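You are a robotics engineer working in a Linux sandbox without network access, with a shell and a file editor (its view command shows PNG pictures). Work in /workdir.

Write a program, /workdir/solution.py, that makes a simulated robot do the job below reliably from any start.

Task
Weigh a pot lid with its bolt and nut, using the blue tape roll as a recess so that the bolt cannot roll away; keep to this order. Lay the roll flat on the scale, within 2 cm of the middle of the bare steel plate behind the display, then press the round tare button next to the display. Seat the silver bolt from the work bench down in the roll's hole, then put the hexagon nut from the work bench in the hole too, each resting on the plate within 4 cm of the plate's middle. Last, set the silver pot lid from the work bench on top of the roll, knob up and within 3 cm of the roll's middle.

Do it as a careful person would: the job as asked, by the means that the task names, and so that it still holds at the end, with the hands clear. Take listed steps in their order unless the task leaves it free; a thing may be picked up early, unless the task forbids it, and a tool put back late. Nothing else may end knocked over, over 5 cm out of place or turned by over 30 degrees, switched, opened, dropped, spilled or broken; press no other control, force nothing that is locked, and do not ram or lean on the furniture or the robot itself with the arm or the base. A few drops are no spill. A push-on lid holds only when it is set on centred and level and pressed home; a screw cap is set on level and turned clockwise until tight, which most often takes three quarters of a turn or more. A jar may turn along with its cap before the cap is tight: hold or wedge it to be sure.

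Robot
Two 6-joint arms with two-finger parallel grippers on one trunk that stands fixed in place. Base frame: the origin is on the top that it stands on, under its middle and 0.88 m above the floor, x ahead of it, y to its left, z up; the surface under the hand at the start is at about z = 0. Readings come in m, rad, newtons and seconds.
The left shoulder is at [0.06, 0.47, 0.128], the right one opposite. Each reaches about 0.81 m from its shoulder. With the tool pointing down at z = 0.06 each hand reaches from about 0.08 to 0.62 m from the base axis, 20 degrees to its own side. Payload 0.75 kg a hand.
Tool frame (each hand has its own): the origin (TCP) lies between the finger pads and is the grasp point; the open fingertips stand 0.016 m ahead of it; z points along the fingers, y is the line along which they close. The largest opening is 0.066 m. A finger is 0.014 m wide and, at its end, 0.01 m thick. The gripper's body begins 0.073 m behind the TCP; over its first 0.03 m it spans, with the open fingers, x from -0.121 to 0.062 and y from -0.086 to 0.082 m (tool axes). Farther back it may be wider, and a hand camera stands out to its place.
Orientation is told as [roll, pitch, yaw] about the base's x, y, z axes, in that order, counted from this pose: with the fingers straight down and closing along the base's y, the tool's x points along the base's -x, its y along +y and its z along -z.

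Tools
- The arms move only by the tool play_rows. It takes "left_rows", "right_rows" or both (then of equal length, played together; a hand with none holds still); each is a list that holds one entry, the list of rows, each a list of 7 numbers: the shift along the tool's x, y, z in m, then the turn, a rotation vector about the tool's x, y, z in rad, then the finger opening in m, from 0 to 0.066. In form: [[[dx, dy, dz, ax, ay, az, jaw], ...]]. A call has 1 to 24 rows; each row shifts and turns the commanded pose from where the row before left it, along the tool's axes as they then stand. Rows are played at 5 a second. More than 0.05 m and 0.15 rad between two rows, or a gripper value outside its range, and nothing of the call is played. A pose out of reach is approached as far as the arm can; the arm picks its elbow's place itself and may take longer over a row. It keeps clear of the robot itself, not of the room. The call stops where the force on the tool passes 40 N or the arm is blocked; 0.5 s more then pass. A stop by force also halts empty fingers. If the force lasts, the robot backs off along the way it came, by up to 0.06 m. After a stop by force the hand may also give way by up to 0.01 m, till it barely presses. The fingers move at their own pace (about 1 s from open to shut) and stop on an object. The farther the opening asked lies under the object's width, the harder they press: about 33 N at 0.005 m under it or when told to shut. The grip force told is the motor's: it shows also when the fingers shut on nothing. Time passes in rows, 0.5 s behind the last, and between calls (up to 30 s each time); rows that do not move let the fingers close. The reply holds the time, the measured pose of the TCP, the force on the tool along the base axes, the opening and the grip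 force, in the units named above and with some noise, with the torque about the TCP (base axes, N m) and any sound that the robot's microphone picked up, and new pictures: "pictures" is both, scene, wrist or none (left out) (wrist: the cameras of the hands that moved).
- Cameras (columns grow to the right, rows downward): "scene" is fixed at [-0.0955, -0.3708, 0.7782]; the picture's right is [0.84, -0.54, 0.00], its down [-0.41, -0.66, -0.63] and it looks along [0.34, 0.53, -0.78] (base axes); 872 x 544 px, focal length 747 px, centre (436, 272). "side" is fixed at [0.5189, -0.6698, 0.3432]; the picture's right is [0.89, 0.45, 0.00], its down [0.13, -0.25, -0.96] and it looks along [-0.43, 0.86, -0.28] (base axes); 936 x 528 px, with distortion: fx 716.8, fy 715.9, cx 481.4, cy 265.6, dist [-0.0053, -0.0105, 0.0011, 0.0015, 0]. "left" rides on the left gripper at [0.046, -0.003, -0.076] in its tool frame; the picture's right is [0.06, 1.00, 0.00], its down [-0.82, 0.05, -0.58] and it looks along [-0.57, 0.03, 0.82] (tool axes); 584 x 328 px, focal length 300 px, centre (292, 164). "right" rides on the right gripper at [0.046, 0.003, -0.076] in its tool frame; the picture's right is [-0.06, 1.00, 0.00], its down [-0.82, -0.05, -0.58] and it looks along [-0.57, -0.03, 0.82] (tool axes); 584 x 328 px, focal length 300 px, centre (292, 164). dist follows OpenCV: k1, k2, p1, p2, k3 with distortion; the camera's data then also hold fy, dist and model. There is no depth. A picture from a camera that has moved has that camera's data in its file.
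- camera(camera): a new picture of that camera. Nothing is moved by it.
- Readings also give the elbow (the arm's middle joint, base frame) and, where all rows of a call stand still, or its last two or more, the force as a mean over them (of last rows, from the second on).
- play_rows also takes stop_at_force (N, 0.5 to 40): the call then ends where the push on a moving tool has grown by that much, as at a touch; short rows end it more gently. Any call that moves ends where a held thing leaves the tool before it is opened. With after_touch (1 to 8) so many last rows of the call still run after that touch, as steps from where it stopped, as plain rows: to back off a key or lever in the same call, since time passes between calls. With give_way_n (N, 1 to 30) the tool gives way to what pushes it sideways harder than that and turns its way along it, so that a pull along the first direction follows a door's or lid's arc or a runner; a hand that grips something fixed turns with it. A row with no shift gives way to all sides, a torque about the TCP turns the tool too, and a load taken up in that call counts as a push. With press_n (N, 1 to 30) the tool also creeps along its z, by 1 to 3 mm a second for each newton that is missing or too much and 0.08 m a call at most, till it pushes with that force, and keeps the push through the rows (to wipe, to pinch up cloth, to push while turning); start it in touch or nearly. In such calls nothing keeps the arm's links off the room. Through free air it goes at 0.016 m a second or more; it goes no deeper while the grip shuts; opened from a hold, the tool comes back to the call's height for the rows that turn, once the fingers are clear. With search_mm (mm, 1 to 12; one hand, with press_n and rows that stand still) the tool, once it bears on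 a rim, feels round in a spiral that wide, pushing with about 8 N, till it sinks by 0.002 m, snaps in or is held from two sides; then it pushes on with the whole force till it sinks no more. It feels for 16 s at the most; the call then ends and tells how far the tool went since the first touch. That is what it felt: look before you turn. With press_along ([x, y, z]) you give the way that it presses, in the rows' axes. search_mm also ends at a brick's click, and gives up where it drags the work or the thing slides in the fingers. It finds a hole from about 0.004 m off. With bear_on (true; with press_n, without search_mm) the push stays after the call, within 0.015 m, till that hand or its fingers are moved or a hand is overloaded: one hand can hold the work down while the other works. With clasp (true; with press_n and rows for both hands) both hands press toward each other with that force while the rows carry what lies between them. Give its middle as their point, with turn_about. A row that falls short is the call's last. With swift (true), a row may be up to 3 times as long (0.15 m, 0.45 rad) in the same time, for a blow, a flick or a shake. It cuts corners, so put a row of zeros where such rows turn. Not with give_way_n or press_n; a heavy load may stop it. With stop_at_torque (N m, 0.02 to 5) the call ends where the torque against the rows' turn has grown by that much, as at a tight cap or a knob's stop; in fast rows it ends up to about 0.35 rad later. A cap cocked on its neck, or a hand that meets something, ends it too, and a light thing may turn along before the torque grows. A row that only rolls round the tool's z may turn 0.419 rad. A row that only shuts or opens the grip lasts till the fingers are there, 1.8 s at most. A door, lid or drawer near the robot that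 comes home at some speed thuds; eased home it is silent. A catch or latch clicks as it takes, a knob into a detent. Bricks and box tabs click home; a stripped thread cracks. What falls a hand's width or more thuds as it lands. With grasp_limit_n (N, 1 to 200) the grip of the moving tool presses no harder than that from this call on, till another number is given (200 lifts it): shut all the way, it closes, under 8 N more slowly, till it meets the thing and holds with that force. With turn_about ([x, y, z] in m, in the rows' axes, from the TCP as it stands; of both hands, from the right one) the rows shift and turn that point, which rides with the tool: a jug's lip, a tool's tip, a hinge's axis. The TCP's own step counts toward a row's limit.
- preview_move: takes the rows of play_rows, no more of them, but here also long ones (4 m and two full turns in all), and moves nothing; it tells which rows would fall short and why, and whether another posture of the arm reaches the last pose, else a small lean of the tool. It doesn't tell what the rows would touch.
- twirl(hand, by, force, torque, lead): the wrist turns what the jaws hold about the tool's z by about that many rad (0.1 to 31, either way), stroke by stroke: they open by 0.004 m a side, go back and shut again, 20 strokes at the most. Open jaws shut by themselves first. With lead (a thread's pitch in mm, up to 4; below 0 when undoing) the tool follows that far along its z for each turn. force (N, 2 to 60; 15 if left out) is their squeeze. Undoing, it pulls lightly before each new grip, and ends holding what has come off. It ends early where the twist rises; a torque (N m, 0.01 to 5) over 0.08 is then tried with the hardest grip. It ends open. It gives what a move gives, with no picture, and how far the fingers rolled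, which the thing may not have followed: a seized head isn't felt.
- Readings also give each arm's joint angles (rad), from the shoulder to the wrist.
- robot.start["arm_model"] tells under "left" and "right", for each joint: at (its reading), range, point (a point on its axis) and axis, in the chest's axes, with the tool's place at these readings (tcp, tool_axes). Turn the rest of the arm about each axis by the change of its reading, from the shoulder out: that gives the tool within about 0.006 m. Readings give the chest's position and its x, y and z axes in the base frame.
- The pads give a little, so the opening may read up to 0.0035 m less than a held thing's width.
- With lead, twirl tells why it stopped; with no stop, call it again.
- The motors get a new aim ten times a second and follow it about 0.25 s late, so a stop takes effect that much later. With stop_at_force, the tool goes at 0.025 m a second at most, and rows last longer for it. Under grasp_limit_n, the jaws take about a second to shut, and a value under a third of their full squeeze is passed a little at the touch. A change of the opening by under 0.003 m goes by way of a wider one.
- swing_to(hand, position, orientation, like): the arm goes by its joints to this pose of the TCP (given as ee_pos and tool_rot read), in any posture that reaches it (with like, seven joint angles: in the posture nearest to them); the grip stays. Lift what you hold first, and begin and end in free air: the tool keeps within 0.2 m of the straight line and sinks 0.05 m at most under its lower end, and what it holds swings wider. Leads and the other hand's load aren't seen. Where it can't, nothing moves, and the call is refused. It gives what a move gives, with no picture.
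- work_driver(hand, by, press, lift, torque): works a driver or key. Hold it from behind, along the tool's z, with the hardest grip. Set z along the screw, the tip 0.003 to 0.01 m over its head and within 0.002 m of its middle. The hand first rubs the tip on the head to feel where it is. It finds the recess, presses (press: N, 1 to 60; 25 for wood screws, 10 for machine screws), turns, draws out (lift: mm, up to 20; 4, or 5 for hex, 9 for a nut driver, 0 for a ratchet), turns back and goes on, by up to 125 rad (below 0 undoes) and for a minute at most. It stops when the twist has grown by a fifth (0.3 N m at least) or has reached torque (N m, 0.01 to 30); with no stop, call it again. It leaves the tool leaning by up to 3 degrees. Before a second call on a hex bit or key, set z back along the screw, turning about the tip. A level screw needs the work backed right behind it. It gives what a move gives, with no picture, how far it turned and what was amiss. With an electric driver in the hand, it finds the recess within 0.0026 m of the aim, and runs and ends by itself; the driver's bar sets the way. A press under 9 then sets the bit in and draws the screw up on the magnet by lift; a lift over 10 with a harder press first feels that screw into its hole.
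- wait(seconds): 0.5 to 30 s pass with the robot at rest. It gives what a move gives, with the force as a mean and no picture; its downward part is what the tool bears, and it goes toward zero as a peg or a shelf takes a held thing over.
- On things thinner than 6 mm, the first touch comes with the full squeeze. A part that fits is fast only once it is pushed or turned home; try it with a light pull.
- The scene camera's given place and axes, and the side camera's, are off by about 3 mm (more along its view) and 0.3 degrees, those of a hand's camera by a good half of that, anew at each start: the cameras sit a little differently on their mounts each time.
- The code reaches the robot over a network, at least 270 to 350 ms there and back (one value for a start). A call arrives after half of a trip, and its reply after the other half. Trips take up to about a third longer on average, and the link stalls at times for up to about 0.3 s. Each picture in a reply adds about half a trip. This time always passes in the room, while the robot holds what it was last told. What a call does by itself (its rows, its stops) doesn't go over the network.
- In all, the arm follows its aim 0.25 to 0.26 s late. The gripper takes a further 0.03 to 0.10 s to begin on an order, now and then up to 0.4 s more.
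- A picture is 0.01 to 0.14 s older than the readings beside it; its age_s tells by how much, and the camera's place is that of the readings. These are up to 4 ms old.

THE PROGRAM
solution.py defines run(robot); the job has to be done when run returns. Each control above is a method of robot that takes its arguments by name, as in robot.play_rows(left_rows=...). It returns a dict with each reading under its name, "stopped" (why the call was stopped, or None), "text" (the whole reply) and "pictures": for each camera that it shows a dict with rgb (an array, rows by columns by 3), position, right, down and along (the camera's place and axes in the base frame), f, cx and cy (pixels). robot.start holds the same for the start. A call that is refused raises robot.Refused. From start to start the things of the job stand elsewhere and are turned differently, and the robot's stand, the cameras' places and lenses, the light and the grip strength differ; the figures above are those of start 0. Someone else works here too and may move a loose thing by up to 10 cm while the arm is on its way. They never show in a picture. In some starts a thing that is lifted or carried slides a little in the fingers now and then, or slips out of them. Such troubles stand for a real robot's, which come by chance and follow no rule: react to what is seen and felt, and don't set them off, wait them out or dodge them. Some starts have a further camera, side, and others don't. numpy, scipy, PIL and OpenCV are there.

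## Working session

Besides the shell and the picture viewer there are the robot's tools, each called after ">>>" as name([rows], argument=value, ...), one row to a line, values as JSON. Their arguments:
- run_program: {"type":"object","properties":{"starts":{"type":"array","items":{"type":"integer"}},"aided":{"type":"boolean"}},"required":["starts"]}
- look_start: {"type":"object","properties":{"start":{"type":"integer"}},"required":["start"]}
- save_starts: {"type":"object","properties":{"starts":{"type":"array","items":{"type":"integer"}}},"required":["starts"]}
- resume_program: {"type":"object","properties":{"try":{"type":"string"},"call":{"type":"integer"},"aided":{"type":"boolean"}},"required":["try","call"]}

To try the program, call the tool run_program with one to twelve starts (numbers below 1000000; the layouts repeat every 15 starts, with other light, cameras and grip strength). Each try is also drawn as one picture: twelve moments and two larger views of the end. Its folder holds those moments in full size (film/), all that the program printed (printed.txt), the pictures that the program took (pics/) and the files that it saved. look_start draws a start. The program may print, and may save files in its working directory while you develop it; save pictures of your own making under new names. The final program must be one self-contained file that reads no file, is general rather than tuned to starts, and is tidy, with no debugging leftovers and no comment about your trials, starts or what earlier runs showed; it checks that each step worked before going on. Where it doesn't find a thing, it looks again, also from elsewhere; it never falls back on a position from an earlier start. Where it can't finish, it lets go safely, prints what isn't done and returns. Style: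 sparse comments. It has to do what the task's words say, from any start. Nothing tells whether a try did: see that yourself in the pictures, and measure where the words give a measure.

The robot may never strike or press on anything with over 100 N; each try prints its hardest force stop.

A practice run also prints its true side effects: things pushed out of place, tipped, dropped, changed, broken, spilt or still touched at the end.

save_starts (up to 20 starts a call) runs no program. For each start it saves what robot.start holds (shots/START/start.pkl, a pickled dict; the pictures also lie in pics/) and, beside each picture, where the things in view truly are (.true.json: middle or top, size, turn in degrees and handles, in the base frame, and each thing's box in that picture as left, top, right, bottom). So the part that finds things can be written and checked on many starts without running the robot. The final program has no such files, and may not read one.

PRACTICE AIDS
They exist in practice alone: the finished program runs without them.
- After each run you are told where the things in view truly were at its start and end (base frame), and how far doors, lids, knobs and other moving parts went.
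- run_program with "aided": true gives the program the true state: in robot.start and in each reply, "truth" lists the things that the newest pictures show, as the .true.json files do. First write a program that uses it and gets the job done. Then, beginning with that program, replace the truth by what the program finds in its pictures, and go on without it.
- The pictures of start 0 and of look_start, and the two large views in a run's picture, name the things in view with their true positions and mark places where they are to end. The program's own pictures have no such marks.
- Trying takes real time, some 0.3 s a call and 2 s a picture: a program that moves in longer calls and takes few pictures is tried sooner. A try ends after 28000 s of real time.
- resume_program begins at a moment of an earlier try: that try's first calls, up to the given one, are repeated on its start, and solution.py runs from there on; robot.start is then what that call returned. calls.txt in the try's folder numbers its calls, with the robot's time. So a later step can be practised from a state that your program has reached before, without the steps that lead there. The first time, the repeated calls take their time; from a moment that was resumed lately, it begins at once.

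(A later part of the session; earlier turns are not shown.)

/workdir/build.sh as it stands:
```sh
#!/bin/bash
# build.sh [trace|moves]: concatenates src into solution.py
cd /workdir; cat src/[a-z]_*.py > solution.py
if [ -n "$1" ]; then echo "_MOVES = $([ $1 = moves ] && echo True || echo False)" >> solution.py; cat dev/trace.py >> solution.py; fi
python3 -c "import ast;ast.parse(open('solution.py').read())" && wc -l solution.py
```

>>> run_program(starts=[120,121,122,123,124,125,126,127], aided=true)

```text
start 120: the program ran to its end; ended at 706 s after 280 calls; force stops 0; side effects: none; picture: runs/027_start120/film.png
truly, at the start (base frame, m): masking tape middle [0.34, -0.16, 0.013], turned -90.0 degrees; kitchen scale pan top [0.323, 0.019, 0.018], turned -90.0 degrees; kitchen scale tare button middle [0.219, -0.036, 0.019], slid to -0.0 (shut 0.0, open 0.002); bolt middle [0.228, -0.146, 0.009], turned 22.0 degrees; nut middle [0.237, 0.224, 0.004], turned 120.0 degrees; metal lid middle [0.35, 0.22, 0.031], turned -90.0 degrees; kitchen scale middle [0.305, 0.019, 0.009], turned -90.0 degrees; sanding block middle [0.27, 0.37, 0.015], turned -10.0 degrees; hand brush middle [0.4, 0.47, 0.039], turned -87.0 degrees; copper drum middle [0.588, -0.139, 0.072], turned -70.0 degrees; copper drum middle [0.6, 0.49, 0.072], turned -90.0 degrees; polish tin middle [0.265, 0.52, 0.014], turned -80.0 degrees
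truly, at the end (base frame, m): masking tape middle [0.322, 0.019, 0.031], turned -60.0 degrees; kitchen scale pan top [0.323, 0.019, 0.018], turned -90.0 degrees; kitchen scale tare button middle [0.219, -0.036, 0.019], slid to -0.0 (shut 0.0, open 0.002); bolt middle [0.315, 0.015, 0.027], turned 151.0 degrees; nut middle [0.331, 0.028, 0.022], turned 1.0 degrees; metal lid middle [0.323, 0.018, 0.058], turned -109.0 degrees; sanding block middle [0.27, 0.37, 0.015], turned -10.0 degrees; polish tin middle [0.265, 0.52, 0.014], turned -80.0 degrees; hand brush middle [0.4, 0.47, 0.039], turned -87.0 degrees; degreaser bottle trigger middle [0.375, 0.709, 0.18], turned to -0.0 degrees (shut 0.0, open 20.0); degreaser bottle middle [0.385, 0.68, 0.112], turned -70.0 degrees; index card middle [0.25, 0.7, 0.001], turned -86.0 degrees; ink pad middle [0.143, 0.725, 0.008], turned 0.0 degrees; copper drum middle [0.6, 0.49, 0.072], turned -90.0 degrees; copper drum middle [0.62, -0.458, 0.072], turned -20.0 degrees
truly, parts that move: kitchen scale tare button slides from 0 (shut) to 2 (open) mm: -0 at the start, -0 to 2 on the way, -0 at the end; degreaser bottle trigger turns from 0 (shut) to 20 (open) degrees: -0 at the start, -0 to -0 on the way, -0 at the end
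CAMERAS scene right left
DROP roll at 148 mm
roll: dropped on purpose
DROP bolt at 42 mm
bolt: dropped on purpose
DROP nut at 107 mm
nut: dropped on purpose
DROP lid at 79 mm
lid: dropped on purpose
Done.
END calls 280 time 706 real 932

start 121: the program ran to its end; ended at 769 s after 265 calls; force stops 0; side effects: none; picture: runs/027_start121/film.png
truly, at the start (base frame, m): masking tape middle [0.332, -0.29, 0.013], turned -119.0 degrees; kitchen scale pan top [0.323, -0.081, 0.018], turned -90.0 degrees; kitchen scale tare button middle [0.219, -0.136, 0.019], slid to -0.0 (shut 0.0, open 0.002); bolt middle [0.182, -0.258, 0.009], turned 148.0 degrees; nut middle [0.208, 0.027, 0.004], turned 74.0 degrees; metal lid middle [0.35, 0.12, 0.031], turned -90.0 degrees; degreaser bottle trigger middle [0.375, 0.609, 0.18], turned to -0.0 degrees (shut 0.0, open 20.0); degreaser bottle middle [0.385, 0.58, 0.112], turned -70.0 degrees; hand brush middle [0.4, 0.37, 0.039], turned -87.0 degrees; copper drum middle [0.6, 0.39, 0.072], turned -90.0 degrees; polish tin middle [0.265, 0.42, 0.014], turned -80.0 degrees; copper drum middle [0.588, -0.239, 0.072], turned -70.0 degrees; index card middle [0.25, 0.6, 0.001], turned -86.0 degrees; sanding block middle [0.27, 0.27, 0.015], turned -10.0 degrees; small copper drum middle [0.61, 0.69, 0.06], turned -50.0 degrees; kitchen scale middle [0.305, -0.081, 0.009], turned -90.0 degrees
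truly, at the end (base frame, m): masking tape middle [0.32, -0.079, 0.031], turned -98.0 degrees; kitchen scale pan top [0.323, -0.081, 0.018], turned -90.0 degrees; kitchen scale tare button middle [0.219, -0.136, 0.019], slid to -0.0 (shut 0.0, open 0.002); bolt middle [0.309, -0.084, 0.026], turned 155.0 degrees; nut middle [0.325, -0.06, 0.022], turned 135.0 degrees; metal lid middle [0.322, -0.08, 0.058], turned -76.0 degrees; polish tin middle [0.265, 0.42, 0.014], turned -80.0 degrees; degreaser bottle middle [0.385, 0.58, 0.112], turned -70.0 degrees; hand brush middle [0.4, 0.37, 0.039], turned -87.0 degrees; sanding block middle [0.27, 0.27, 0.015], turned -10.0 degrees; index card middle [0.25, 0.6, 0.001], turned -86.0 degrees; ink pad middle [0.143, 0.625, 0.008], turned 0.0 degrees; pot handle middle [0.046, 0.653, 0.008], turned -81.0 degrees; copper drum middle [0.6, 0.39, 0.072], turned -90.0 degrees; pot handle middle [-0.018, 0.649, 0.008], turned -90.0 degrees; steel parts dish middle [0.235, 0.76, 0.021], turned -90.0 degrees
truly, parts that move: kitchen scale tare button slides from 0 (shut) to 2 (open) mm: -0 at the start, -0 to 2 on the way, -0 at the end; degreaser bottle trigger turns from 0 (shut) to 20 (open) degrees: -0 at the start, -0 to -0 on the way, -0 at the end
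CAMERAS scene right left side
DROP roll at 103 mm
roll: dropped on purpose
roll: it is no longer there
DROP bolt at 12 mm
bolt: dropped on purpose
bolt: it is no longer there
bolt: it is no longer there
DROP nut at 39 mm
nut: dropped on purpose
lid: it slipped out of the fingers
Done.
END calls 265 time 769 real 1002

start 122: the program ran to its end; ended at 722 s after 324 calls; force stops 0; side effects: none; picture: runs/027_start122/film.png
truly, at the start (base frame, m): masking tape middle [0.311, -0.214, 0.013], turned -94.0 degrees; kitchen scale pan top [0.323, -0.031, 0.018], turned -90.0 degrees; kitchen scale tare button middle [0.219, -0.086, 0.019], slid to -0.0 (shut 0.0, open 0.002); bolt middle [0.191, -0.207, 0.009], turned -44.0 degrees; nut middle [0.24, 0.094, 0.004], turned 171.0 degrees; metal lid middle [0.35, 0.17, 0.031], turned -90.0 degrees; kitchen scale middle [0.305, -0.031, 0.009], turned -90.0 degrees; copper drum middle [0.588, -0.189, 0.072], turned -70.0 degrees; sanding block middle [0.27, 0.32, 0.015], turned -10.0 degrees; hand brush middle [0.4, 0.42, 0.039], turned -87.0 degrees
truly, at the end (base frame, m): masking tape middle [0.324, -0.034, 0.031], turned -88.0 degrees; kitchen scale pan top [0.324, -0.032, 0.018], turned -89.0 degrees; kitchen scale tare button middle [0.221, -0.089, 0.019], slid to -0.0 (shut 0.0, open 0.002); bolt middle [0.318, -0.028, 0.024], turned -149.0 degrees; nut middle [0.331, -0.053, 0.022], turned 165.0 degrees; metal lid middle [0.325, -0.036, 0.058], turned -90.0 degrees; polish tin middle [0.265, 0.47, 0.014], turned -80.0 degrees; sanding block middle [0.27, 0.32, 0.015], turned -10.0 degrees; hand brush middle [0.4, 0.42, 0.039], turned -87.0 degrees; degreaser bottle trigger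 middle [0.375, 0.659, 0.18], turned to -0.0 degrees (shut 0.0, open 20.0); degreaser bottle middle [0.385, 0.63, 0.112], turned -70.0 degrees; index card middle [0.25, 0.65, 0.001], turned -86.0 degrees; ink pad middle [0.143, 0.675, 0.008], turned 0.0 degrees; copper drum middle [0.6, 0.44, 0.072], turned -90.0 degrees; pot handle middle [0.046, 0.703, 0.008], turned -81.0 degrees; copper drum middle [0.62, -0.508, 0.072], turned -20.0 degrees
truly, parts that move: kitchen scale tare button slides from 0 (shut) to 2 (open) mm: -0 at the start, -0 to 2 on the way, -0 at the end; degreaser bottle trigger turns from 0 (shut) to 20 (open) degrees: -0 at the start, -0 to -0 on the way, -0 at the end
CAMERAS scene right left
DROP roll at 54 mm
roll: dropped on purpose
DROP bolt at 85 mm
bolt: dropped on purpose
bolt: it slipped out of the fingers
bolt: the grasp missed
bolt: it slipped out of the fingers
DROP nut at 83 mm
nut: dropped on purpose
DROP lid at 175 mm
lid: dropped on purpose
Done.
END calls 324 time 721 real 887

start 123: the program ran to its end; ended at 951 s after 367 calls; force stops 0; side effects: none; picture: runs/027_start123/film.png
truly, at the start (base frame, m): masking tape middle [0.322, -0.234, 0.013], turned 8.0 degrees; kitchen scale pan top [0.323, -0.031, 0.018], turned -90.0 degrees; kitchen scale tare button middle [0.219, -0.086, 0.019], slid to -0.0 (shut 0.0, open 0.002); bolt middle [0.193, -0.177, 0.009], turned -90.0 degrees; nut middle [0.219, 0.165, 0.004], turned -26.0 degrees; metal lid middle [0.35, 0.17, 0.031], turned -90.0 degrees; kitchen scale middle [0.305, -0.031, 0.009], turned -90.0 degrees; sanding block middle [0.27, 0.32, 0.015], turned -10.0 degrees; hand brush middle [0.4, 0.42, 0.039], turned -87.0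 degrees; copper drum middle [0.588, -0.189, 0.072], turned -70.0 degrees; polish tin middle [0.265, 0.47, 0.014], turned -80.0 degrees; copper drum middle [0.6, 0.44, 0.072], turned -90.0 degrees
truly, at the end (base frame, m): masking tape middle [0.318, -0.036, 0.031], turned 11.0 degrees; kitchen scale pan top [0.323, -0.031, 0.018], turned -90.0 degrees; kitchen scale tare button middle [0.219, -0.087, 0.019], slid to -0.0 (shut 0.0, open 0.002); bolt middle [0.312, -0.034, 0.027], turned -145.0 degrees; nut middle [0.264, 0.002, 0.026], turned 30.0 degrees; metal lid middle [0.35, 0.17, 0.031], turned -90.0 degrees; polish tin middle [0.265, 0.47, 0.014], turned -80.0 degrees; sanding block middle [0.27, 0.32, 0.015], turned -10.0 degrees; hand brush middle [0.4, 0.42, 0.039], turned -87.0 degrees; degreaser bottle trigger middle [0.375, 0.659, 0.18], turned to -0.0 degrees (shut 0.0, open 20.0); degreaser bottle middle [0.385, 0.63, 0.112], turned -70.0 degrees; index card middle [0.25, 0.65, 0.001], turned -86.0 degrees; ink pad middle [0.143, 0.675, 0.008], turned 0.0 degrees; copper drum middle [0.6, 0.44, 0.072], turned -90.0 degrees; pot handle middle [0.046, 0.703, 0.008], turned -81.0 degrees; copper drum middle [0.62, -0.508, 0.072], turned -20.0 degrees
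truly, parts that move: kitchen scale tare button slides from 0 (shut) to 2 (open) mm: -0 at the start, -0 to 2 on the way, -0 at the end; degreaser bottle trigger turns from 0 (shut) to 20 (open) degrees: -0 at the start, -0 to -0 on the way, -0 at the end
CAMERAS scene right left side
DROP roll at 97 mm
roll: dropped on purpose
DROP bolt at 25 mm
bolt: dropped on purpose
DROP nut at 74 mm
nut: dropped on purpose
nut: the fingers met something
nut: it is no longer there
nut: the fingers met something
roll: it has been displaced
nut: the fingers met something
roll: it has been displaced
nut: the fingers met something
nut: it is no longer there
nut: the fingers met something
roll: it has been displaced
nut: the fingers met something
roll: it has been displaced
Stopped: the nut could not be put in its place. Not done: nut in the roll, lid on the roll.
END calls 367 time 951 real 1123

start 124: the program ran to its end; ended at 620 s after 259 calls; force stops 0; side effects: none; picture: runs/027_start124/film.png
truly, at the start (base frame, m): masking tape middle [0.324, -0.296, 0.013], turned -59.0 degrees; kitchen scale pan top [0.323, -0.081, 0.018], turned -90.0 degrees; kitchen scale tare button middle [0.219, -0.136, 0.019], slid to -0.0 (shut 0.0, open 0.002); bolt middle [0.192, -0.23, 0.009], turned 3.0 degrees; nut middle [0.232, 0.14, 0.004], turned 150.0 degrees; metal lid middle [0.35, 0.12, 0.031], turned -90.0 degrees; kitchen scale middle [0.305, -0.081, 0.009], turned -90.0 degrees; copper drum middle [0.588, -0.239, 0.072], turned -70.0 degrees; sanding block middle [0.27, 0.27, 0.015], turned -10.0 degrees; copper drum middle [0.62, -0.558, 0.072], turned -20.0 degrees; hand brush middle [0.4, 0.37, 0.039], turned -87.0 degrees
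truly, at the end (base frame, m): masking tape middle [0.321, -0.082, 0.031], turned -59.0 degrees; kitchen scale pan top [0.323, -0.081, 0.018], turned -90.0 degrees; kitchen scale tare button middle [0.219, -0.136, 0.019], slid to -0.0 (shut 0.0, open 0.002); bolt middle [0.319, -0.074, 0.024], turned 22.0 degrees; nut middle [0.34, -0.088, 0.026], turned -16.0 degrees; metal lid middle [0.32, -0.084, 0.058], turned -77.0 degrees; polish tin middle [0.265, 0.42, 0.014], turned -80.0 degrees; hand brush middle [0.4, 0.37, 0.039], turned -87.0 degrees; sanding block middle [0.27, 0.27, 0.015], turned -10.0 degrees; kitchen scale middle [0.305, -0.081, 0.009], turned -90.0 degrees; copper drum middle [0.588, -0.239, 0.072], turned -70.0 degrees
truly, parts that move: kitchen scale tare button slides from 0 (shut) to 2 (open) mm: -0 at the start, -0 to 2 on the way, -0 at the end
CAMERAS scene right left side
DROP roll at 105 mm
roll: dropped on purpose
DROP bolt at 101 mm
bolt: dropped on purpose
DROP nut at 46 mm
nut: dropped on purpose
DROP lid at 61 mm
lid: dropped on purpose
Done.
END calls 259 time 620 real 823

start 125: the program ran to its end; ended at 573 s after 248 calls; force stops 0; side effects: none; picture: runs/027_start125/film.png
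truly, at the start (base frame, m): masking tape middle [0.325, -0.226, 0.013], turned -66.0 degrees; kitchen scale pan top [0.323, -0.031, 0.018], turned -90.0 degrees; kitchen scale tare button middle [0.219, -0.086, 0.019], slid to -0.0 (shut 0.0, open 0.002); bolt middle [0.197, -0.218, 0.009], turned -149.0 degrees; nut middle [0.207, 0.079, 0.004], turned -6.0 degrees; metal lid middle [0.38, 0.164, 0.031], turned -91.0 degrees; kitchen scale middle [0.305, -0.031, 0.009], turned -90.0 degrees; copper drum middle [0.588, -0.189, 0.072], turned -70.0 degrees; sanding block middle [0.27, 0.32, 0.015], turned -10.0 degrees; hand brush middle [0.4, 0.42, 0.039], turned -87.0 degrees; copper drum middle [0.62, -0.508, 0.072], turned -20.0 degrees
truly, at the end (base frame, m): masking tape middle [0.32, -0.033, 0.031], turned -56.0 degrees; kitchen scale pan top [0.323, -0.031, 0.018], turned -90.0 degrees; kitchen scale tare button middle [0.219, -0.086, 0.019], slid to -0.0 (shut 0.0, open 0.002); bolt middle [0.318, -0.026, 0.024], turned 25.0 degrees; nut middle [0.323, -0.058, 0.022], turned 62.0 degrees; metal lid middle [0.318, -0.033, 0.058], turned -166.0 degrees; polish tin middle [0.265, 0.47, 0.014], turned -80.0 degrees; hand brush middle [0.4, 0.42, 0.039], turned -87.0 degrees; sanding block middle [0.27, 0.32, 0.015], turned -10.0 degrees; degreaser bottle middle [0.385, 0.63, 0.112], turned -70.0 degrees; index card middle [0.25, 0.65, 0.001], turned -86.0 degrees; ink pad middle [0.143, 0.675, 0.008], turned 0.0 degrees; copper drum middle [0.6, 0.44, 0.072], turned -90.0 degrees; pot handle middle [0.046, 0.703, 0.008], turned -81.0 degrees; copper drum middle [0.62, -0.508, 0.072], turned -20.0 degrees
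truly, parts that move: kitchen scale tare button slides from 0 (shut) to 2 (open) mm: -0 at the start, -0 to 2 on the way, -0 at the end
CAMERAS scene right left
DROP roll at 44 mm
roll: dropped on purpose
DROP bolt at 109 mm
bolt: dropped on purpose
nut: it is no longer there
DROP nut at 14 mm
nut: dropped on purpose
DROP lid at 177 mm
lid: dropped on purpose
Done.
END calls 248 time 572 real 720

start 126: the program ran to its end; ended at 548 s after 226 calls; force stops 0; side effects: none; picture: runs/027_start126/film.png
truly, at the start (base frame, m): masking tape middle [0.33, -0.269, 0.013], turned 7.0 degrees; kitchen scale pan top [0.323, -0.081, 0.018], turned -90.0 degrees; kitchen scale tare button middle [0.219, -0.136, 0.019], slid to -0.0 (shut 0.0, open 0.002); bolt middle [0.198, -0.281, 0.009], turned 109.0 degrees; nut middle [0.215, 0.056, 0.004], turned 32.0 degrees; metal lid middle [0.372, 0.115, 0.031], turned -1.0 degrees; kitchen scale middle [0.305, -0.081, 0.009], turned -90.0 degrees; sanding block middle [0.27, 0.27, 0.015], turned -10.0 degrees; hand brush middle [0.4, 0.37, 0.039], turned -87.0 degrees; copper drum middle [0.588, -0.239, 0.072], turned -70.0 degrees; copper drum middle [0.62, -0.558, 0.072], turned -20.0 degrees
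truly, at the end (base frame, m): masking tape middle [0.32, -0.083, 0.031], turned 3.0 degrees; kitchen scale pan top [0.323, -0.081, 0.018], turned -90.0 degrees; kitchen scale tare button middle [0.219, -0.136, 0.019], slid to -0.0 (shut 0.0, open 0.002); bolt middle [0.315, -0.078, 0.026], turned -152.0 degrees; nut middle [0.301, -0.062, 0.026], turned -136.0 degrees; metal lid middle [0.321, -0.085, 0.058], turned -77.0 degrees; degreaser bottle trigger middle [0.375, 0.609, 0.18], turned to -0.0 degrees (shut 0.0, open 20.0); polish tin middle [0.265, 0.42, 0.014], turned -80.0 degrees; degreaser bottle middle [0.385, 0.58, 0.112], turned -70.0 degrees; hand brush middle [0.4, 0.37, 0.039], turned -87.0 degrees; sanding block middle [0.27, 0.27, 0.015], turned -10.0 degrees; index card middle [0.25, 0.6, 0.001], turned -86.0 degrees; ink pad middle [0.143, 0.625, 0.008], turned 0.0 degrees; pot handle middle [0.046, 0.653, 0.008], turned -81.0 degrees; copper drum middle [0.6, 0.39, 0.072], turned -90.0 degrees; rubber stamp middle [0.385, 0.73, 0.039], turned -90.0 degrees
truly, parts that move: kitchen scale tare button slides from 0 (shut) to 2 (open) mm: -0 at the start, -0 to 2 on the way, -0 at the end; degreaser bottle trigger turns from 0 (shut) to 20 (open) degrees: -0 at the start, -0 to -0 on the way, -0 at the end
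CAMERAS scene right left side
DROP roll at 158 mm
roll: dropped on purpose
DROP bolt at 70 mm
bolt: dropped on purpose
DROP nut at 48 mm
nut: dropped on purpose
lid: it slipped out of the fingers
Done.
END calls 226 time 547 real 707

start 127: the program ran to its end; ended at 821 s after 265 calls; force stops 1, the hardest at 40 N; side effects: none; picture: runs/027_start127/film.png
truly, at the start (base frame, m): masking tape middle [0.34, -0.21, 0.013], turned -90.0 degrees; kitchen scale pan top [0.323, -0.031, 0.018], turned -90.0 degrees; kitchen scale tare button middle [0.219, -0.086, 0.019], slid to -0.0 (shut 0.0, open 0.002); bolt middle [0.231, -0.164, 0.009], turned -71.0 degrees; nut middle [0.211, 0.169, 0.004], turned -101.0 degrees; metal lid middle [0.35, 0.17, 0.031], turned -90.0 degrees; kitchen scale middle [0.305, -0.031, 0.009], turned -90.0 degrees; sanding block middle [0.27, 0.32, 0.015], turned -10.0 degrees; hand brush middle [0.4, 0.42, 0.039], turned -87.0 degrees; copper drum middle [0.588, -0.189, 0.072], turned -70.0 degrees
truly, at the end (base frame, m): masking tape middle [0.321, -0.028, 0.031], turned -89.0 degrees; kitchen scale pan top [0.323, -0.031, 0.018], turned -90.0 degrees; kitchen scale tare button middle [0.219, -0.086, 0.019], slid to -0.0 (shut 0.0, open 0.002); bolt middle [0.3, -0.026, 0.037], turned -123.0 degrees; nut middle [0.214, 0.163, 0.013], turned -40.0 degrees; metal lid middle [0.292, 0.185, 0.031], turned -89.0 degrees; polish tin middle [0.265, 0.47, 0.014], turned -80.0 degrees; sanding block middle [0.27, 0.32, 0.015], turned -10.0 degrees; hand brush middle [0.4, 0.42, 0.039], turned -87.0 degrees; degreaser bottle trigger middle [0.375, 0.659, 0.18], turned to -0.0 degrees (shut 0.0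, open 20.0); degreaser bottle middle [0.385, 0.63, 0.112], turned -70.0 degrees; index card middle [0.25, 0.65, 0.001], turned -86.0 degrees; ink pad middle [0.143, 0.675, 0.008], turned 0.0 degrees; copper drum middle [0.6, 0.44, 0.072], turned -90.0 degrees; pot handle middle [0.046, 0.703, 0.008], turned -81.0 degrees; copper drum middle [0.62, -0.508, 0.072], turned -20.0 degrees
truly, parts that move: kitchen scale tare button slides from 0 (shut) to 2 (open) mm: -0 at the start, -0 to 2 on the way, -0 at the end; degreaser bottle trigger turns from 0 (shut) to 20 (open) degrees: -0 at the start, -0 to -0 on the way, -0 at the end
CAMERAS scene right left side
DROP roll at 95 mm
roll: dropped on purpose
DROP bolt at 5 mm
bolt: dropped on purpose
DROP nut at 96 mm
nut: dropped on purpose
nut: something is in the way
Stopped: the nut was not found. Not done: nut in the roll, lid on the roll.
END calls 265 time 821 real 1123
```

```bash
cd /workdir; ./build.sh; cmp solution.py backup/solution_v2.py && echo same; grep -n "DROP" runs/027_start127/trace.txt | head; awk '/DROP bolt/{f=1} f' runs/027_start127/trace.txt | cut -c1-200 | head -70
```

```text
1358 solution.py
same
20:DROP roll at 95 mm
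54:DROP bolt at 5 mm
75:DROP nut at 96 mm
DROP bolt at 5 mm
   MOVED 102 bolt [0.31, -0.028, 0.073] -> [0.3, -0.026, 0.037] tilt 65
103 place  !! dropped on purpose
bolt: dropped on purpose
109 follow V20 roll -> [323.4 -30.3 17.5 y0 t1] M0([323.4 -30.3 17.5 y0 t1] m0.93 l1.00) true [323.2 -30.2 18.5 y-89 t0] t0
109 spot V20 bolt -> M0([301.0 -24.9 17.7 y-130 t0] m0.37 l0.75) true [302.2 -28.2 28.5 y-123 t0] t65
111 follow V21 roll -> [323.3 -29.3 17.9 y0 t0] M0([323.3 -29.3 17.9 y0 t0] m0.92 l1.00) true [323.2 -30.2 18.5 y-89 t0] t0
111 spot V21 bolt -> M0([307.3 -28.9 18.2 y-109 t0] m0.66 l0.86) true [302.2 -28.2 28.5 y-123 t0] t65
111 follow V21 scale -> [307.7 -32.1 -0.3 y-0 t0] M0([307.7 -32.1 -0.3 y-0 t0] m0.73 l1.00) true [307.2 -33.2 0.0 y0 t0] t0
111 follow V21 roll -> [323.4 -29.2 17.7 y0 t0] M0([323.4 -29.2 17.7 y0 t0] m0.93 l1.00) true [323.2 -30.2 18.5 y-89 t0] t0
111 in_place roll 0.002 -> True true [323.2 -30.2 18.5 y-89 t0] t0
111 in_place bolt -> True true [302.2 -28.2 28.5 y-123 t0] t65
112   swing [ 0.248 -0.615  1.945  0.07   1.849  0.193] -> None at [223.1 -420.5 278.5 y-0 lean0] o65.8
114 follow V22 lid -> [353.5 167.0 3.2 y-0 t0] M0([353.5 167.0 3.2 y-0 t0] m0.94 l1.00) true [352.2 167.8 0.0 y-90 t0] t0
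114 spot V22 nut -> M0([214.4 167.1 0.6 y19 t0] m0.93 l1.00) true [213.2 166.8 0.0 y-101 t0] t0
114 in_place roll 0.002 -> True true [323.2 -30.2 18.5 y-89 t0] t0
114 in_place nut -> False true [213.2 166.8 0.0 y-101 t0] t0
114 plan nut False -> ((left nut [-2.2 3.8 18.8 y-60 lean16]) 0.032 False) true [213.2 166.8 0.0 y-101 t0] t0
117 follow V23 nut -> [214.1 167.1 0.8 y20 t0] M0([214.1 167.1 0.8 y20 t0] m0.91 l1.00) true [213.2 166.8 0.0 y-101 t0] t0
122   lower [210.8 170.0 18.8 y-40 lean16] (0.03 0.015 0.006) -> True err [-0.1 -0.9 -0. ]
123 pick (left nut [-2.2 3.8 18.8 y-60 lean16]) 0.032 -> None grip [-2.2 3.8 17.4 y-60 lean16] o15.6 true [213.2 165.8 0.0 y-100 t0] t0
DROP nut at 96 mm
   MOVED 126 nut [0.285, 0.048, 0.066] -> [0.285, 0.048, 0.022] tilt 0
127 place  !! dropped on purpose
nut: dropped on purpose
133 follow V24 roll -> [323.7 -30.8 17.5 y0 t0] M0([323.7 -30.8 17.5 y0 t0] m0.94 l1.00) true [323.2 -30.2 18.5 y-89 t0] t0
133 follow V24 lid -> [353.5 167.4 2.0 y-0 t0] M0([353.5 167.4 2.0 y-0 t0] m0.89 l1.00) true [352.2 167.8 0.0 y-90 t0] t0
133 follow V24 bolt -> None M0([308.3 -32.8 18.4 y-107 t0] m0.33 l0.70) true [302.2 -28.2 28.5 y-123 t0] t65
133 spot V24 nut -> M0([287.1 46.3 18.9 y30 t0] m0.80 l0.84) true [287.2 45.8 18.0 y-90 t0] t0
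133 follow V24 scale -> [307.0 -33.4 0.2 y-0 t0] M0([307.0 -33.4 0.2 y-0 t0] m0.87 l1.00) true [307.2 -33.2 0.0 y0 t0] t0
133 follow V24 roll -> [323.7 -30.8 17.6 y0 t0] M0([323.7 -30.8 17.6 y0 t0] m0.94 l1.00) true [323.2 -30.2 18.5 y-89 t0] t0
133 in_place roll 0.002 -> True true [323.2 -30.2 18.5 y-89 t0] t0
133 in_place nut -> False true [287.2 45.8 18.0 y-90 t0] t0
133 plan nut False -> ((left nut [2.2 3.8 18.8 y-120 lean16]) 0.032 True) true [287.2 45.8 18.0 y-90 t0] t0
   MOVED 134 metal lid [0.35, 0.17, 0.031] -> [0.287, 0.186, 0.031] tilt 0
136 follow V25 nut -> [287.6 47.0 18.5 y29 t0] M0([287.6 47.0 18.5 y29 t0] m0.63 l0.70) true [287.2 45.8 18.0 y-90 t0] t0
141   lower [287.7 51.5 36.8 y-91 lean16] (0.03 0.015 0.006) -> True err [-0.1  0.4  0.5]
142 pick (left nut [2.2 3.8 18.8 y-120 lean16]) 0.032 -> None grip [2.4 4.2 18.0 y-120 lean16] o15.3 true [286.2 45.8 18.0 y-91 t0] t0
148   lower [210.5 170.2 18.0 y-40 lean16] (0.034 0.022 0.013) -> False err [ 2.3 -3.4 14.7]
148 set_down [214.1 167.1 0.0 y80 t0] -> False grip [2.4 4.2 18.0 y-120 lean16] o15.4
   STOP 151 stopped in row 1 (left hand): the force on the tool passed its limit at 40 N (the readings are from after the stop); the commanded pose is now the measured one
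151 touch 0.15 0.004 !! stopped in row 1 (left hand): the force on the tool passed its limit at 40 N (the readings are from after the stop); the commanded pose is now the measured one
154   swing [ 1.184 -0.17   2.166 -0.186  0.868  0.603] -> None at [212.0 163.5 121.1 y-41 lean19] o24.2
158 follow V26 lid -> None M0([354.3 163.5 2.2 y-0 t0] m0.23 l1.00) true [294.2 182.8 0.0 y-89 t0] t0
158 spot V26 nut -> M0([215.1 161.7 14.2 y80 t3] m0.44 l0.70) true [216.2 160.8 9.0 y-40 t0] t7
160 follow V27 lid -> None M0([350.9 172.6 2.3 y-0 t0] m0.14 l1.00) true [294.2 182.8 0.0 y-89 t0] t0
160 spot V27 nut -> M0([218.4 163.2 13.7 y80 t3] m0.38 l0.70) true [216.2 160.8 9.0 y-40 t0] t7
162 follow V28 lid -> None M0([346.1 163.0 6.1 y-1 t29] m0.30 l1.00) true [294.2 182.8 0.0 y-89 t0] t0
162 spot V28 nut -> M0([216.3 163.2 13.6 y78 t3] m0.44 l0.70) true [216.2 160.8 9.0 y-40 t0] t7
164   swing [ 0.288 -0.616  1.939 -0.009  1.848  0.321] -> None at [223.2 421.7 277.7 y-0 lean1] o66.0
166 follow V29 lid -> None M0([356.1 176.4 0.2 y-0 t4] m0.21 l1.00) true [294.2 182.8 0.0 y-89 t0] t0
166 spot V29 nut -> M0([211.5 166.5 0.9 y23 t0] m0.30 l0.15) true [216.2 160.8 9.0 y-40 t0] t7
168 follow V30 lid -> None M0([347.2 180.9 2.7 y0 t3] m0.31 l1.00) true [294.2 182.8 0.0 y-89 t0] t0
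168 spot V30 nut -> M0([319.8 189.5 28.8 y34 t0] m0.41 l0.74) true [216.2 160.8 9.0 y-40 t0] t7
170 follow V31 lid -> None M0([356.0 162.7 3.1 y-0 t0] m0.15 l1.00) true [294.2 182.8 0.0 y-89 t0] t0
170 spot V31 nut -> M0([293.9 201.7 28.0 y14 t0] m0.34 l0.70) true [216.2 160.8 9.0 y-40 t0] t7
172   swing [ 0.248 -0.615  1.945  0.07   1.849  0.193] -> None at [223.2 -420.2 278.2 y0 lean0] o65.8
174 survey nut (V32 V33) -> ([249.8 429.6 0.0 y-4 t0] [230.6 346.4 0.0 y28 t0] [101.9 524.8 0.0 y21 t0]) true [216.2 160.8 9.0 y-40 t0] t7
176   swing [ 0.185 -0.635  2.496 -0.012  1.306  0.007] -> None at [215.3 442.1 117.8 y-12 lean0] o66.0
177 spot V34 nut -> M0([258.3 524.7 0.2 y31 t0] m0.15 l0.56) true [216.2 160.8 9.0 y-40 t0] t7
179 spot V35 nut -> M1([222.2 294.8 -0.1 y118 t0] m0.20 l0.00) true [216.2 160.8 9.0 y-40 t0] t7
   SOUND 180 left hand out of reach, approached as far as the arm can: row 8 (row 8: the arm would meet the robot's body; short by 0.012 m and 0.105 rad)
nut: something is in the way
181   swing [ 0.467 -0.913  2.629 -0.013  1.457  0.583] -> None at [145.4 428.5 114.5 y5 lean0] o66.0
184 follow V36 lid -> None M0([351.1 172.0 1.5 y-0 t0] m0.13 l1.00) true [294.2 182.8 0.0 y-89 t0] t0
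184 spot V36 nut -> M0([218.2 163.2 13.8 y81 t3] m0.36 l0.70) true [216.2 160.8 9.0 y-40 t0] t7
186 follow V37 lid -> None M0([356.2 166.8 2.4 y-0 t0] m0.16 l1.00) true [294.2 182.8 0.0 y-89 t0] t0
186 spot V37 nut -> M0([216.4 163.2 13.7 y79 t3] m0.40 l0.70) true [216.2 160.8 9.0 y-40 t0] t7
188 follow V38 lid -> None M0([352.0 170.5 3.2 y-0 t0] m0.22 l1.00) true [294.2 182.8 0.0 y-89 t0] t0
188 spot V38 nut -> M0([215.1 161.7 14.1 y80 t3] m0.45 l0.70) true [216.2 160.8 9.0 y-40 t0] t7
```

View /workdir/runs/027_start127/film.png

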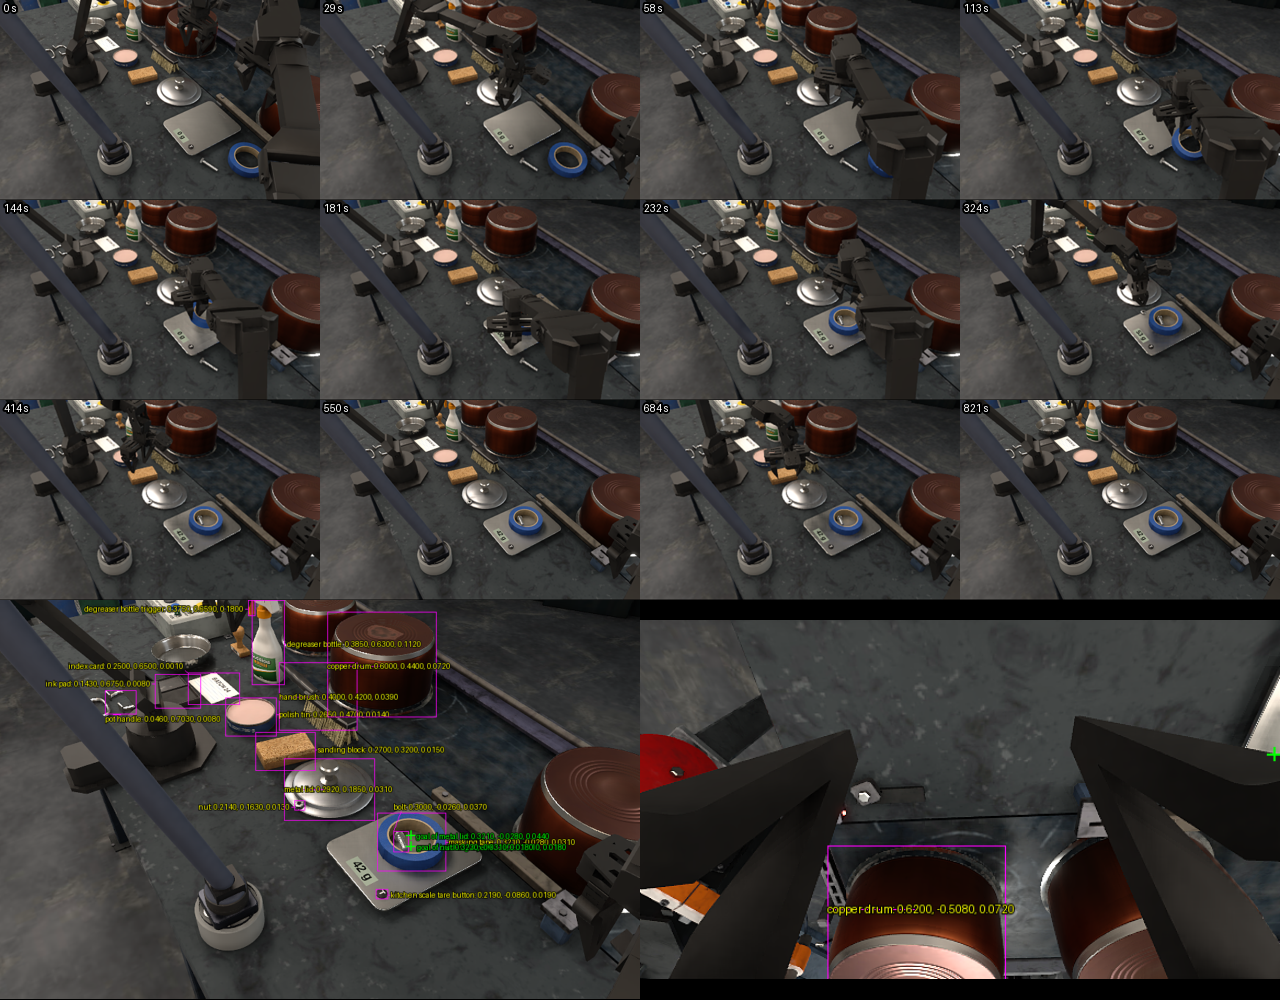

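```bash
cd /workdir; awk '/DROP nut/{f=1} f' runs/027_start123/trace.txt | grep -v -E "follow V[0-9]+ (lid|scale|bolt)|in_place|swing" | cut -c1-170 | head -34; cat dev/t22.py; cat dev/dbg.py
```

```text
DROP nut at 74 mm
   MOVED 175 nut [0.292, 0.016, 0.067] -> [0.264, 0.003, 0.026] tilt 90
176 place  !! dropped on purpose
nut: dropped on purpose
182 follow V29 roll -> [321.0 -39.8 17.3 y0 t0] M0([321.0 -39.8 17.3 y0 t0] m0.95 l1.00) true [320.4 -40.2 18.5 y-9 t0] t0
182 spot V29 nut -> M1([265.9 -3.7 19.7 y29 t0] m0.64 l0.83) true [264.4 -5.2 22.0 y30 t0] t90
182 follow V29 roll -> [321.0 -39.8 17.2 y0 t0] M0([321.0 -39.8 17.2 y0 t0] m0.95 l1.00) true [320.4 -40.2 18.5 y-9 t0] t0
182 plan nut1 False -> ((left nut1 [-2.2 0.0 20.5 y-180 lean8]) 0.024 True) true [264.4 -5.2 18.0 y30 t0] t90
185 follow V30 nut1 -> [265.0 -3.8 16.9 y28 t0] M1([265.0 -3.8 16.9 y28 t0] m0.61 l0.83) true [264.4 -5.2 18.0 y30 t0] t90
189   lower [263.0 -4.9 38.5 y-152 lean8] (0.03 0.015 0.006) -> False err [ 0.5 -1.6 18.2]
189 pick (left nut1 [-2.2 0.0 20.5 y-180 lean8]) 0.024 !! the fingers met something
nut: the fingers met something
194 follow V31 roll -> [322.1 -44.4 17.5 y0 t1] M0([322.1 -44.4 17.5 y0 t1] m0.95 l1.00) true [322.4 -44.2 18.5 y-10 t0] t0
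194 spot V31 nut -> M1([265.2 -4.5 19.5 y30 t0] m0.51 l0.70) true [264.4 -5.2 22.0 y30 t0] t90
194 follow V31 roll -> [322.1 -44.4 17.5 y0 t1] M0([322.1 -44.4 17.5 y0 t1] m0.95 l1.00) true [322.4 -44.2 18.5 y-10 t0] t0
194 plan nut1 False -> ((left nut1 [-10.0 0.0 20.7 y0 lean24]) 0.016 True) true [264.4 -5.2 18.0 y30 t0] t90
198 follow V32 nut1 -> None M1([262.8 -5.2 18.5 y30 t0] m0.43 l0.70) true [264.4 -5.2 18.0 y30 t0] t90
198 pick (left nut1 [-10.0 0.0 20.7 y0 lean24]) 0.016 !! it is no longer there
nut: it is no longer there
201 follow V33 roll -> [322.5 -44.4 17.4 y0 t1] M0([322.5 -44.4 17.4 y0 t1] m0.96 l1.00) true [322.4 -44.2 18.5 y-10 t0] t0
201 spot V33 nut -> M1([265.8 -4.5 17.7 y27 t0] m0.49 l0.71) true [264.4 -5.2 22.0 y30 t0] t90
201 follow V33 roll -> [322.6 -44.4 17.4 y0 t1] M0([322.6 -44.4 17.4 y0 t1] m0.96 l1.00) true [322.4 -44.2 18.5 y-10 t0] t0
201 plan nut1 False -> ((left nut1 [-7.9 0.0 20.8 y-180 lean16]) 0.016 True) true [264.4 -5.2 18.0 y30 t0] t90
204 follow V34 nut1 -> [265.0 -3.7 18.8 y28 t0] M1([265.0 -3.7 18.8 y28 t0] m0.64 l0.80) true [264.4 -5.2 18.0 y30 t0] t90
208   lower [258.0 -7.3 38.8 y-152 lean16] (0.03 0.015 0.006) -> False err [ 1.1 -2.2 16.1]
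208 pick (left nut1 [-7.9 0.0 20.8 y-180 lean16]) 0.016 !! the fingers met something
nut: the fingers met something
213 follow V35 roll -> [326.2 -50.2 17.0 y0 t0] M0([326.2 -50.2 17.0 y0 t0] m0.94 l1.00) true [325.4 -51.2 18.5 y-10 t0] t0
213 spot V35 nut -> M1([264.7 -3.9 20.8 y31 t0] m0.71 l0.88) true [264.4 -5.2 22.0 y30 t0] t90
213 follow V35 roll -> [326.2 -50.2 17.0 y0 t0] M0([326.2 -50.2 17.0 y0 t0] m0.94 l1.00) true [325.4 -51.2 18.5 y-10 t0] t0
roll: it has been displaced
215 spot V36 roll -> M0([325.6 -50.5 17.3 y0 t0] m0.96 l1.00) true [325.4 -51.2 18.5 y-10 t0] t0
215 plan roll False -> ((right roll [-2.2 -47.0 21.5 y0 lean8]) 0.0375 False) true [325.4 -51.2 18.5 y-10 t0] t0
220 follow V37 roll -> [326.0 -48.7 17.7 y0 t0] M0([326.0 -48.7 17.7 y0 t0] m0.95 l1.00) true [325.4 -51.2 18.5 y-10 t0] t0
from dbg import *
import sys
# crops of given views: RUN:k:name ...
ims=[]
for a in sys.argv[1:]:
    run,k,name=a.split(':'); V=views(run); v=V[int(k)]; tr=v.d['truth'][NAMES[name]]; p=frame(tr['centre']+v.d['off'])
    half=int(.06*300/np.linalg.norm((p-v.pose)[:3,3]))
    im=v.rgb.copy(); im[v.valid==0]=im[v.valid==0]//2+np.uint8([0,40,0]); im=cv2.resize(im,None,fx=3,fy=3,interpolation=cv2.INTER_CUBIC)
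    ims.append(label(crop(v,im,p,half*3,3,300),'%s V%d %s t%d'%(run.split('start')[1],v.d and V.index(v),name,tr['tilt'])))
sheet(ims,4)
from views import *
def fmt(x):
    if isinstance(x,Match): return 'M(%s m%.2f s%.2f l%.2f)'%(fmt(x.pose),x.merit,x.score,x.likeness)
    return '[%.1f %.1f %.1f y%.0f t%.0f]' % (*x[:3, 3] * 1e3, np.degrees(yaw_of(x)), np.degrees(tilt_of(x)))
def bench(v):
    b=Bench(None,[]); b.places.update(places(v)); return b
def truth(v,t): return true_pose(list(v.d['truth'].values()),t)
import glob, os
RUNS=sorted(os.path.basename(p) for p in glob.glob('/workdir/runs/00[56]_start*')+glob.glob('/workdir/runs/011_start*'))
def with_angles(run):
    """wrist views with .angles; arms"""
    V=views(run); n=int(run.split('start')[1]); d,T=load(n)
    class R: start=d
    arms={h:Arm(R,h) for h in ('left','right')}
    for h,arm in arms.items():
        js=[f for f in sorted(glob.glob(f'/workdir/runs/{run}/pics/*_{h}.json')) if not os.path.basename(f).startswith('000')]
        vs=[v for v in V if v.d['hand']==h]; seen=[]; k=-1
        for v in vs:
            if v.d['call'] not in seen: seen.append(v.d['call']); k+=1
            if k>=len(js): v.angles=None; continue
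            pose=camera_pose({a:np.array(b) for a,b in json.load(open(js[k])).items()})@inverse(arm.model.nominal)
            v.angles=arm.solve(pose)
    return V,arms,T
```

```bash
cd /workdir/dev; grep -n "def sheet" -A8 util.py views.py | head -14; python3 t22.py 027_start123:29:nut 027_start123:30:nut 027_start123:34:nut 027_start127:26:nut 027_start127:20:bolt 027_start127:21:bolt 027_start127:24:bolt 027_start127:25:bolt; ls -t /tmp/*.png | head -2
```

```text
util.py:20:def sheet(ims,cols,path='/tmp/a.png'):
util.py-21-    h=max(i.shape[0] for i in ims); w=max(i.shape[1] for i in ims); rows=-(-len(ims)//cols)
util.py-22-    W=np.zeros((rows*h,cols*w,3),np.uint8)
util.py-23-    for k,i in enumerate(ims):
util.py-24-        if i.ndim==2: i=np.dstack([i]*3)
util.py-25-        W[(k//cols)*h:(k//cols)*h+i.shape[0],(k%cols)*w:(k%cols)*w+i.shape[1]]=i
util.py-26-    Image.fromarray(W).save(path)
/tmp/a.png
/tmp/s026.png
```

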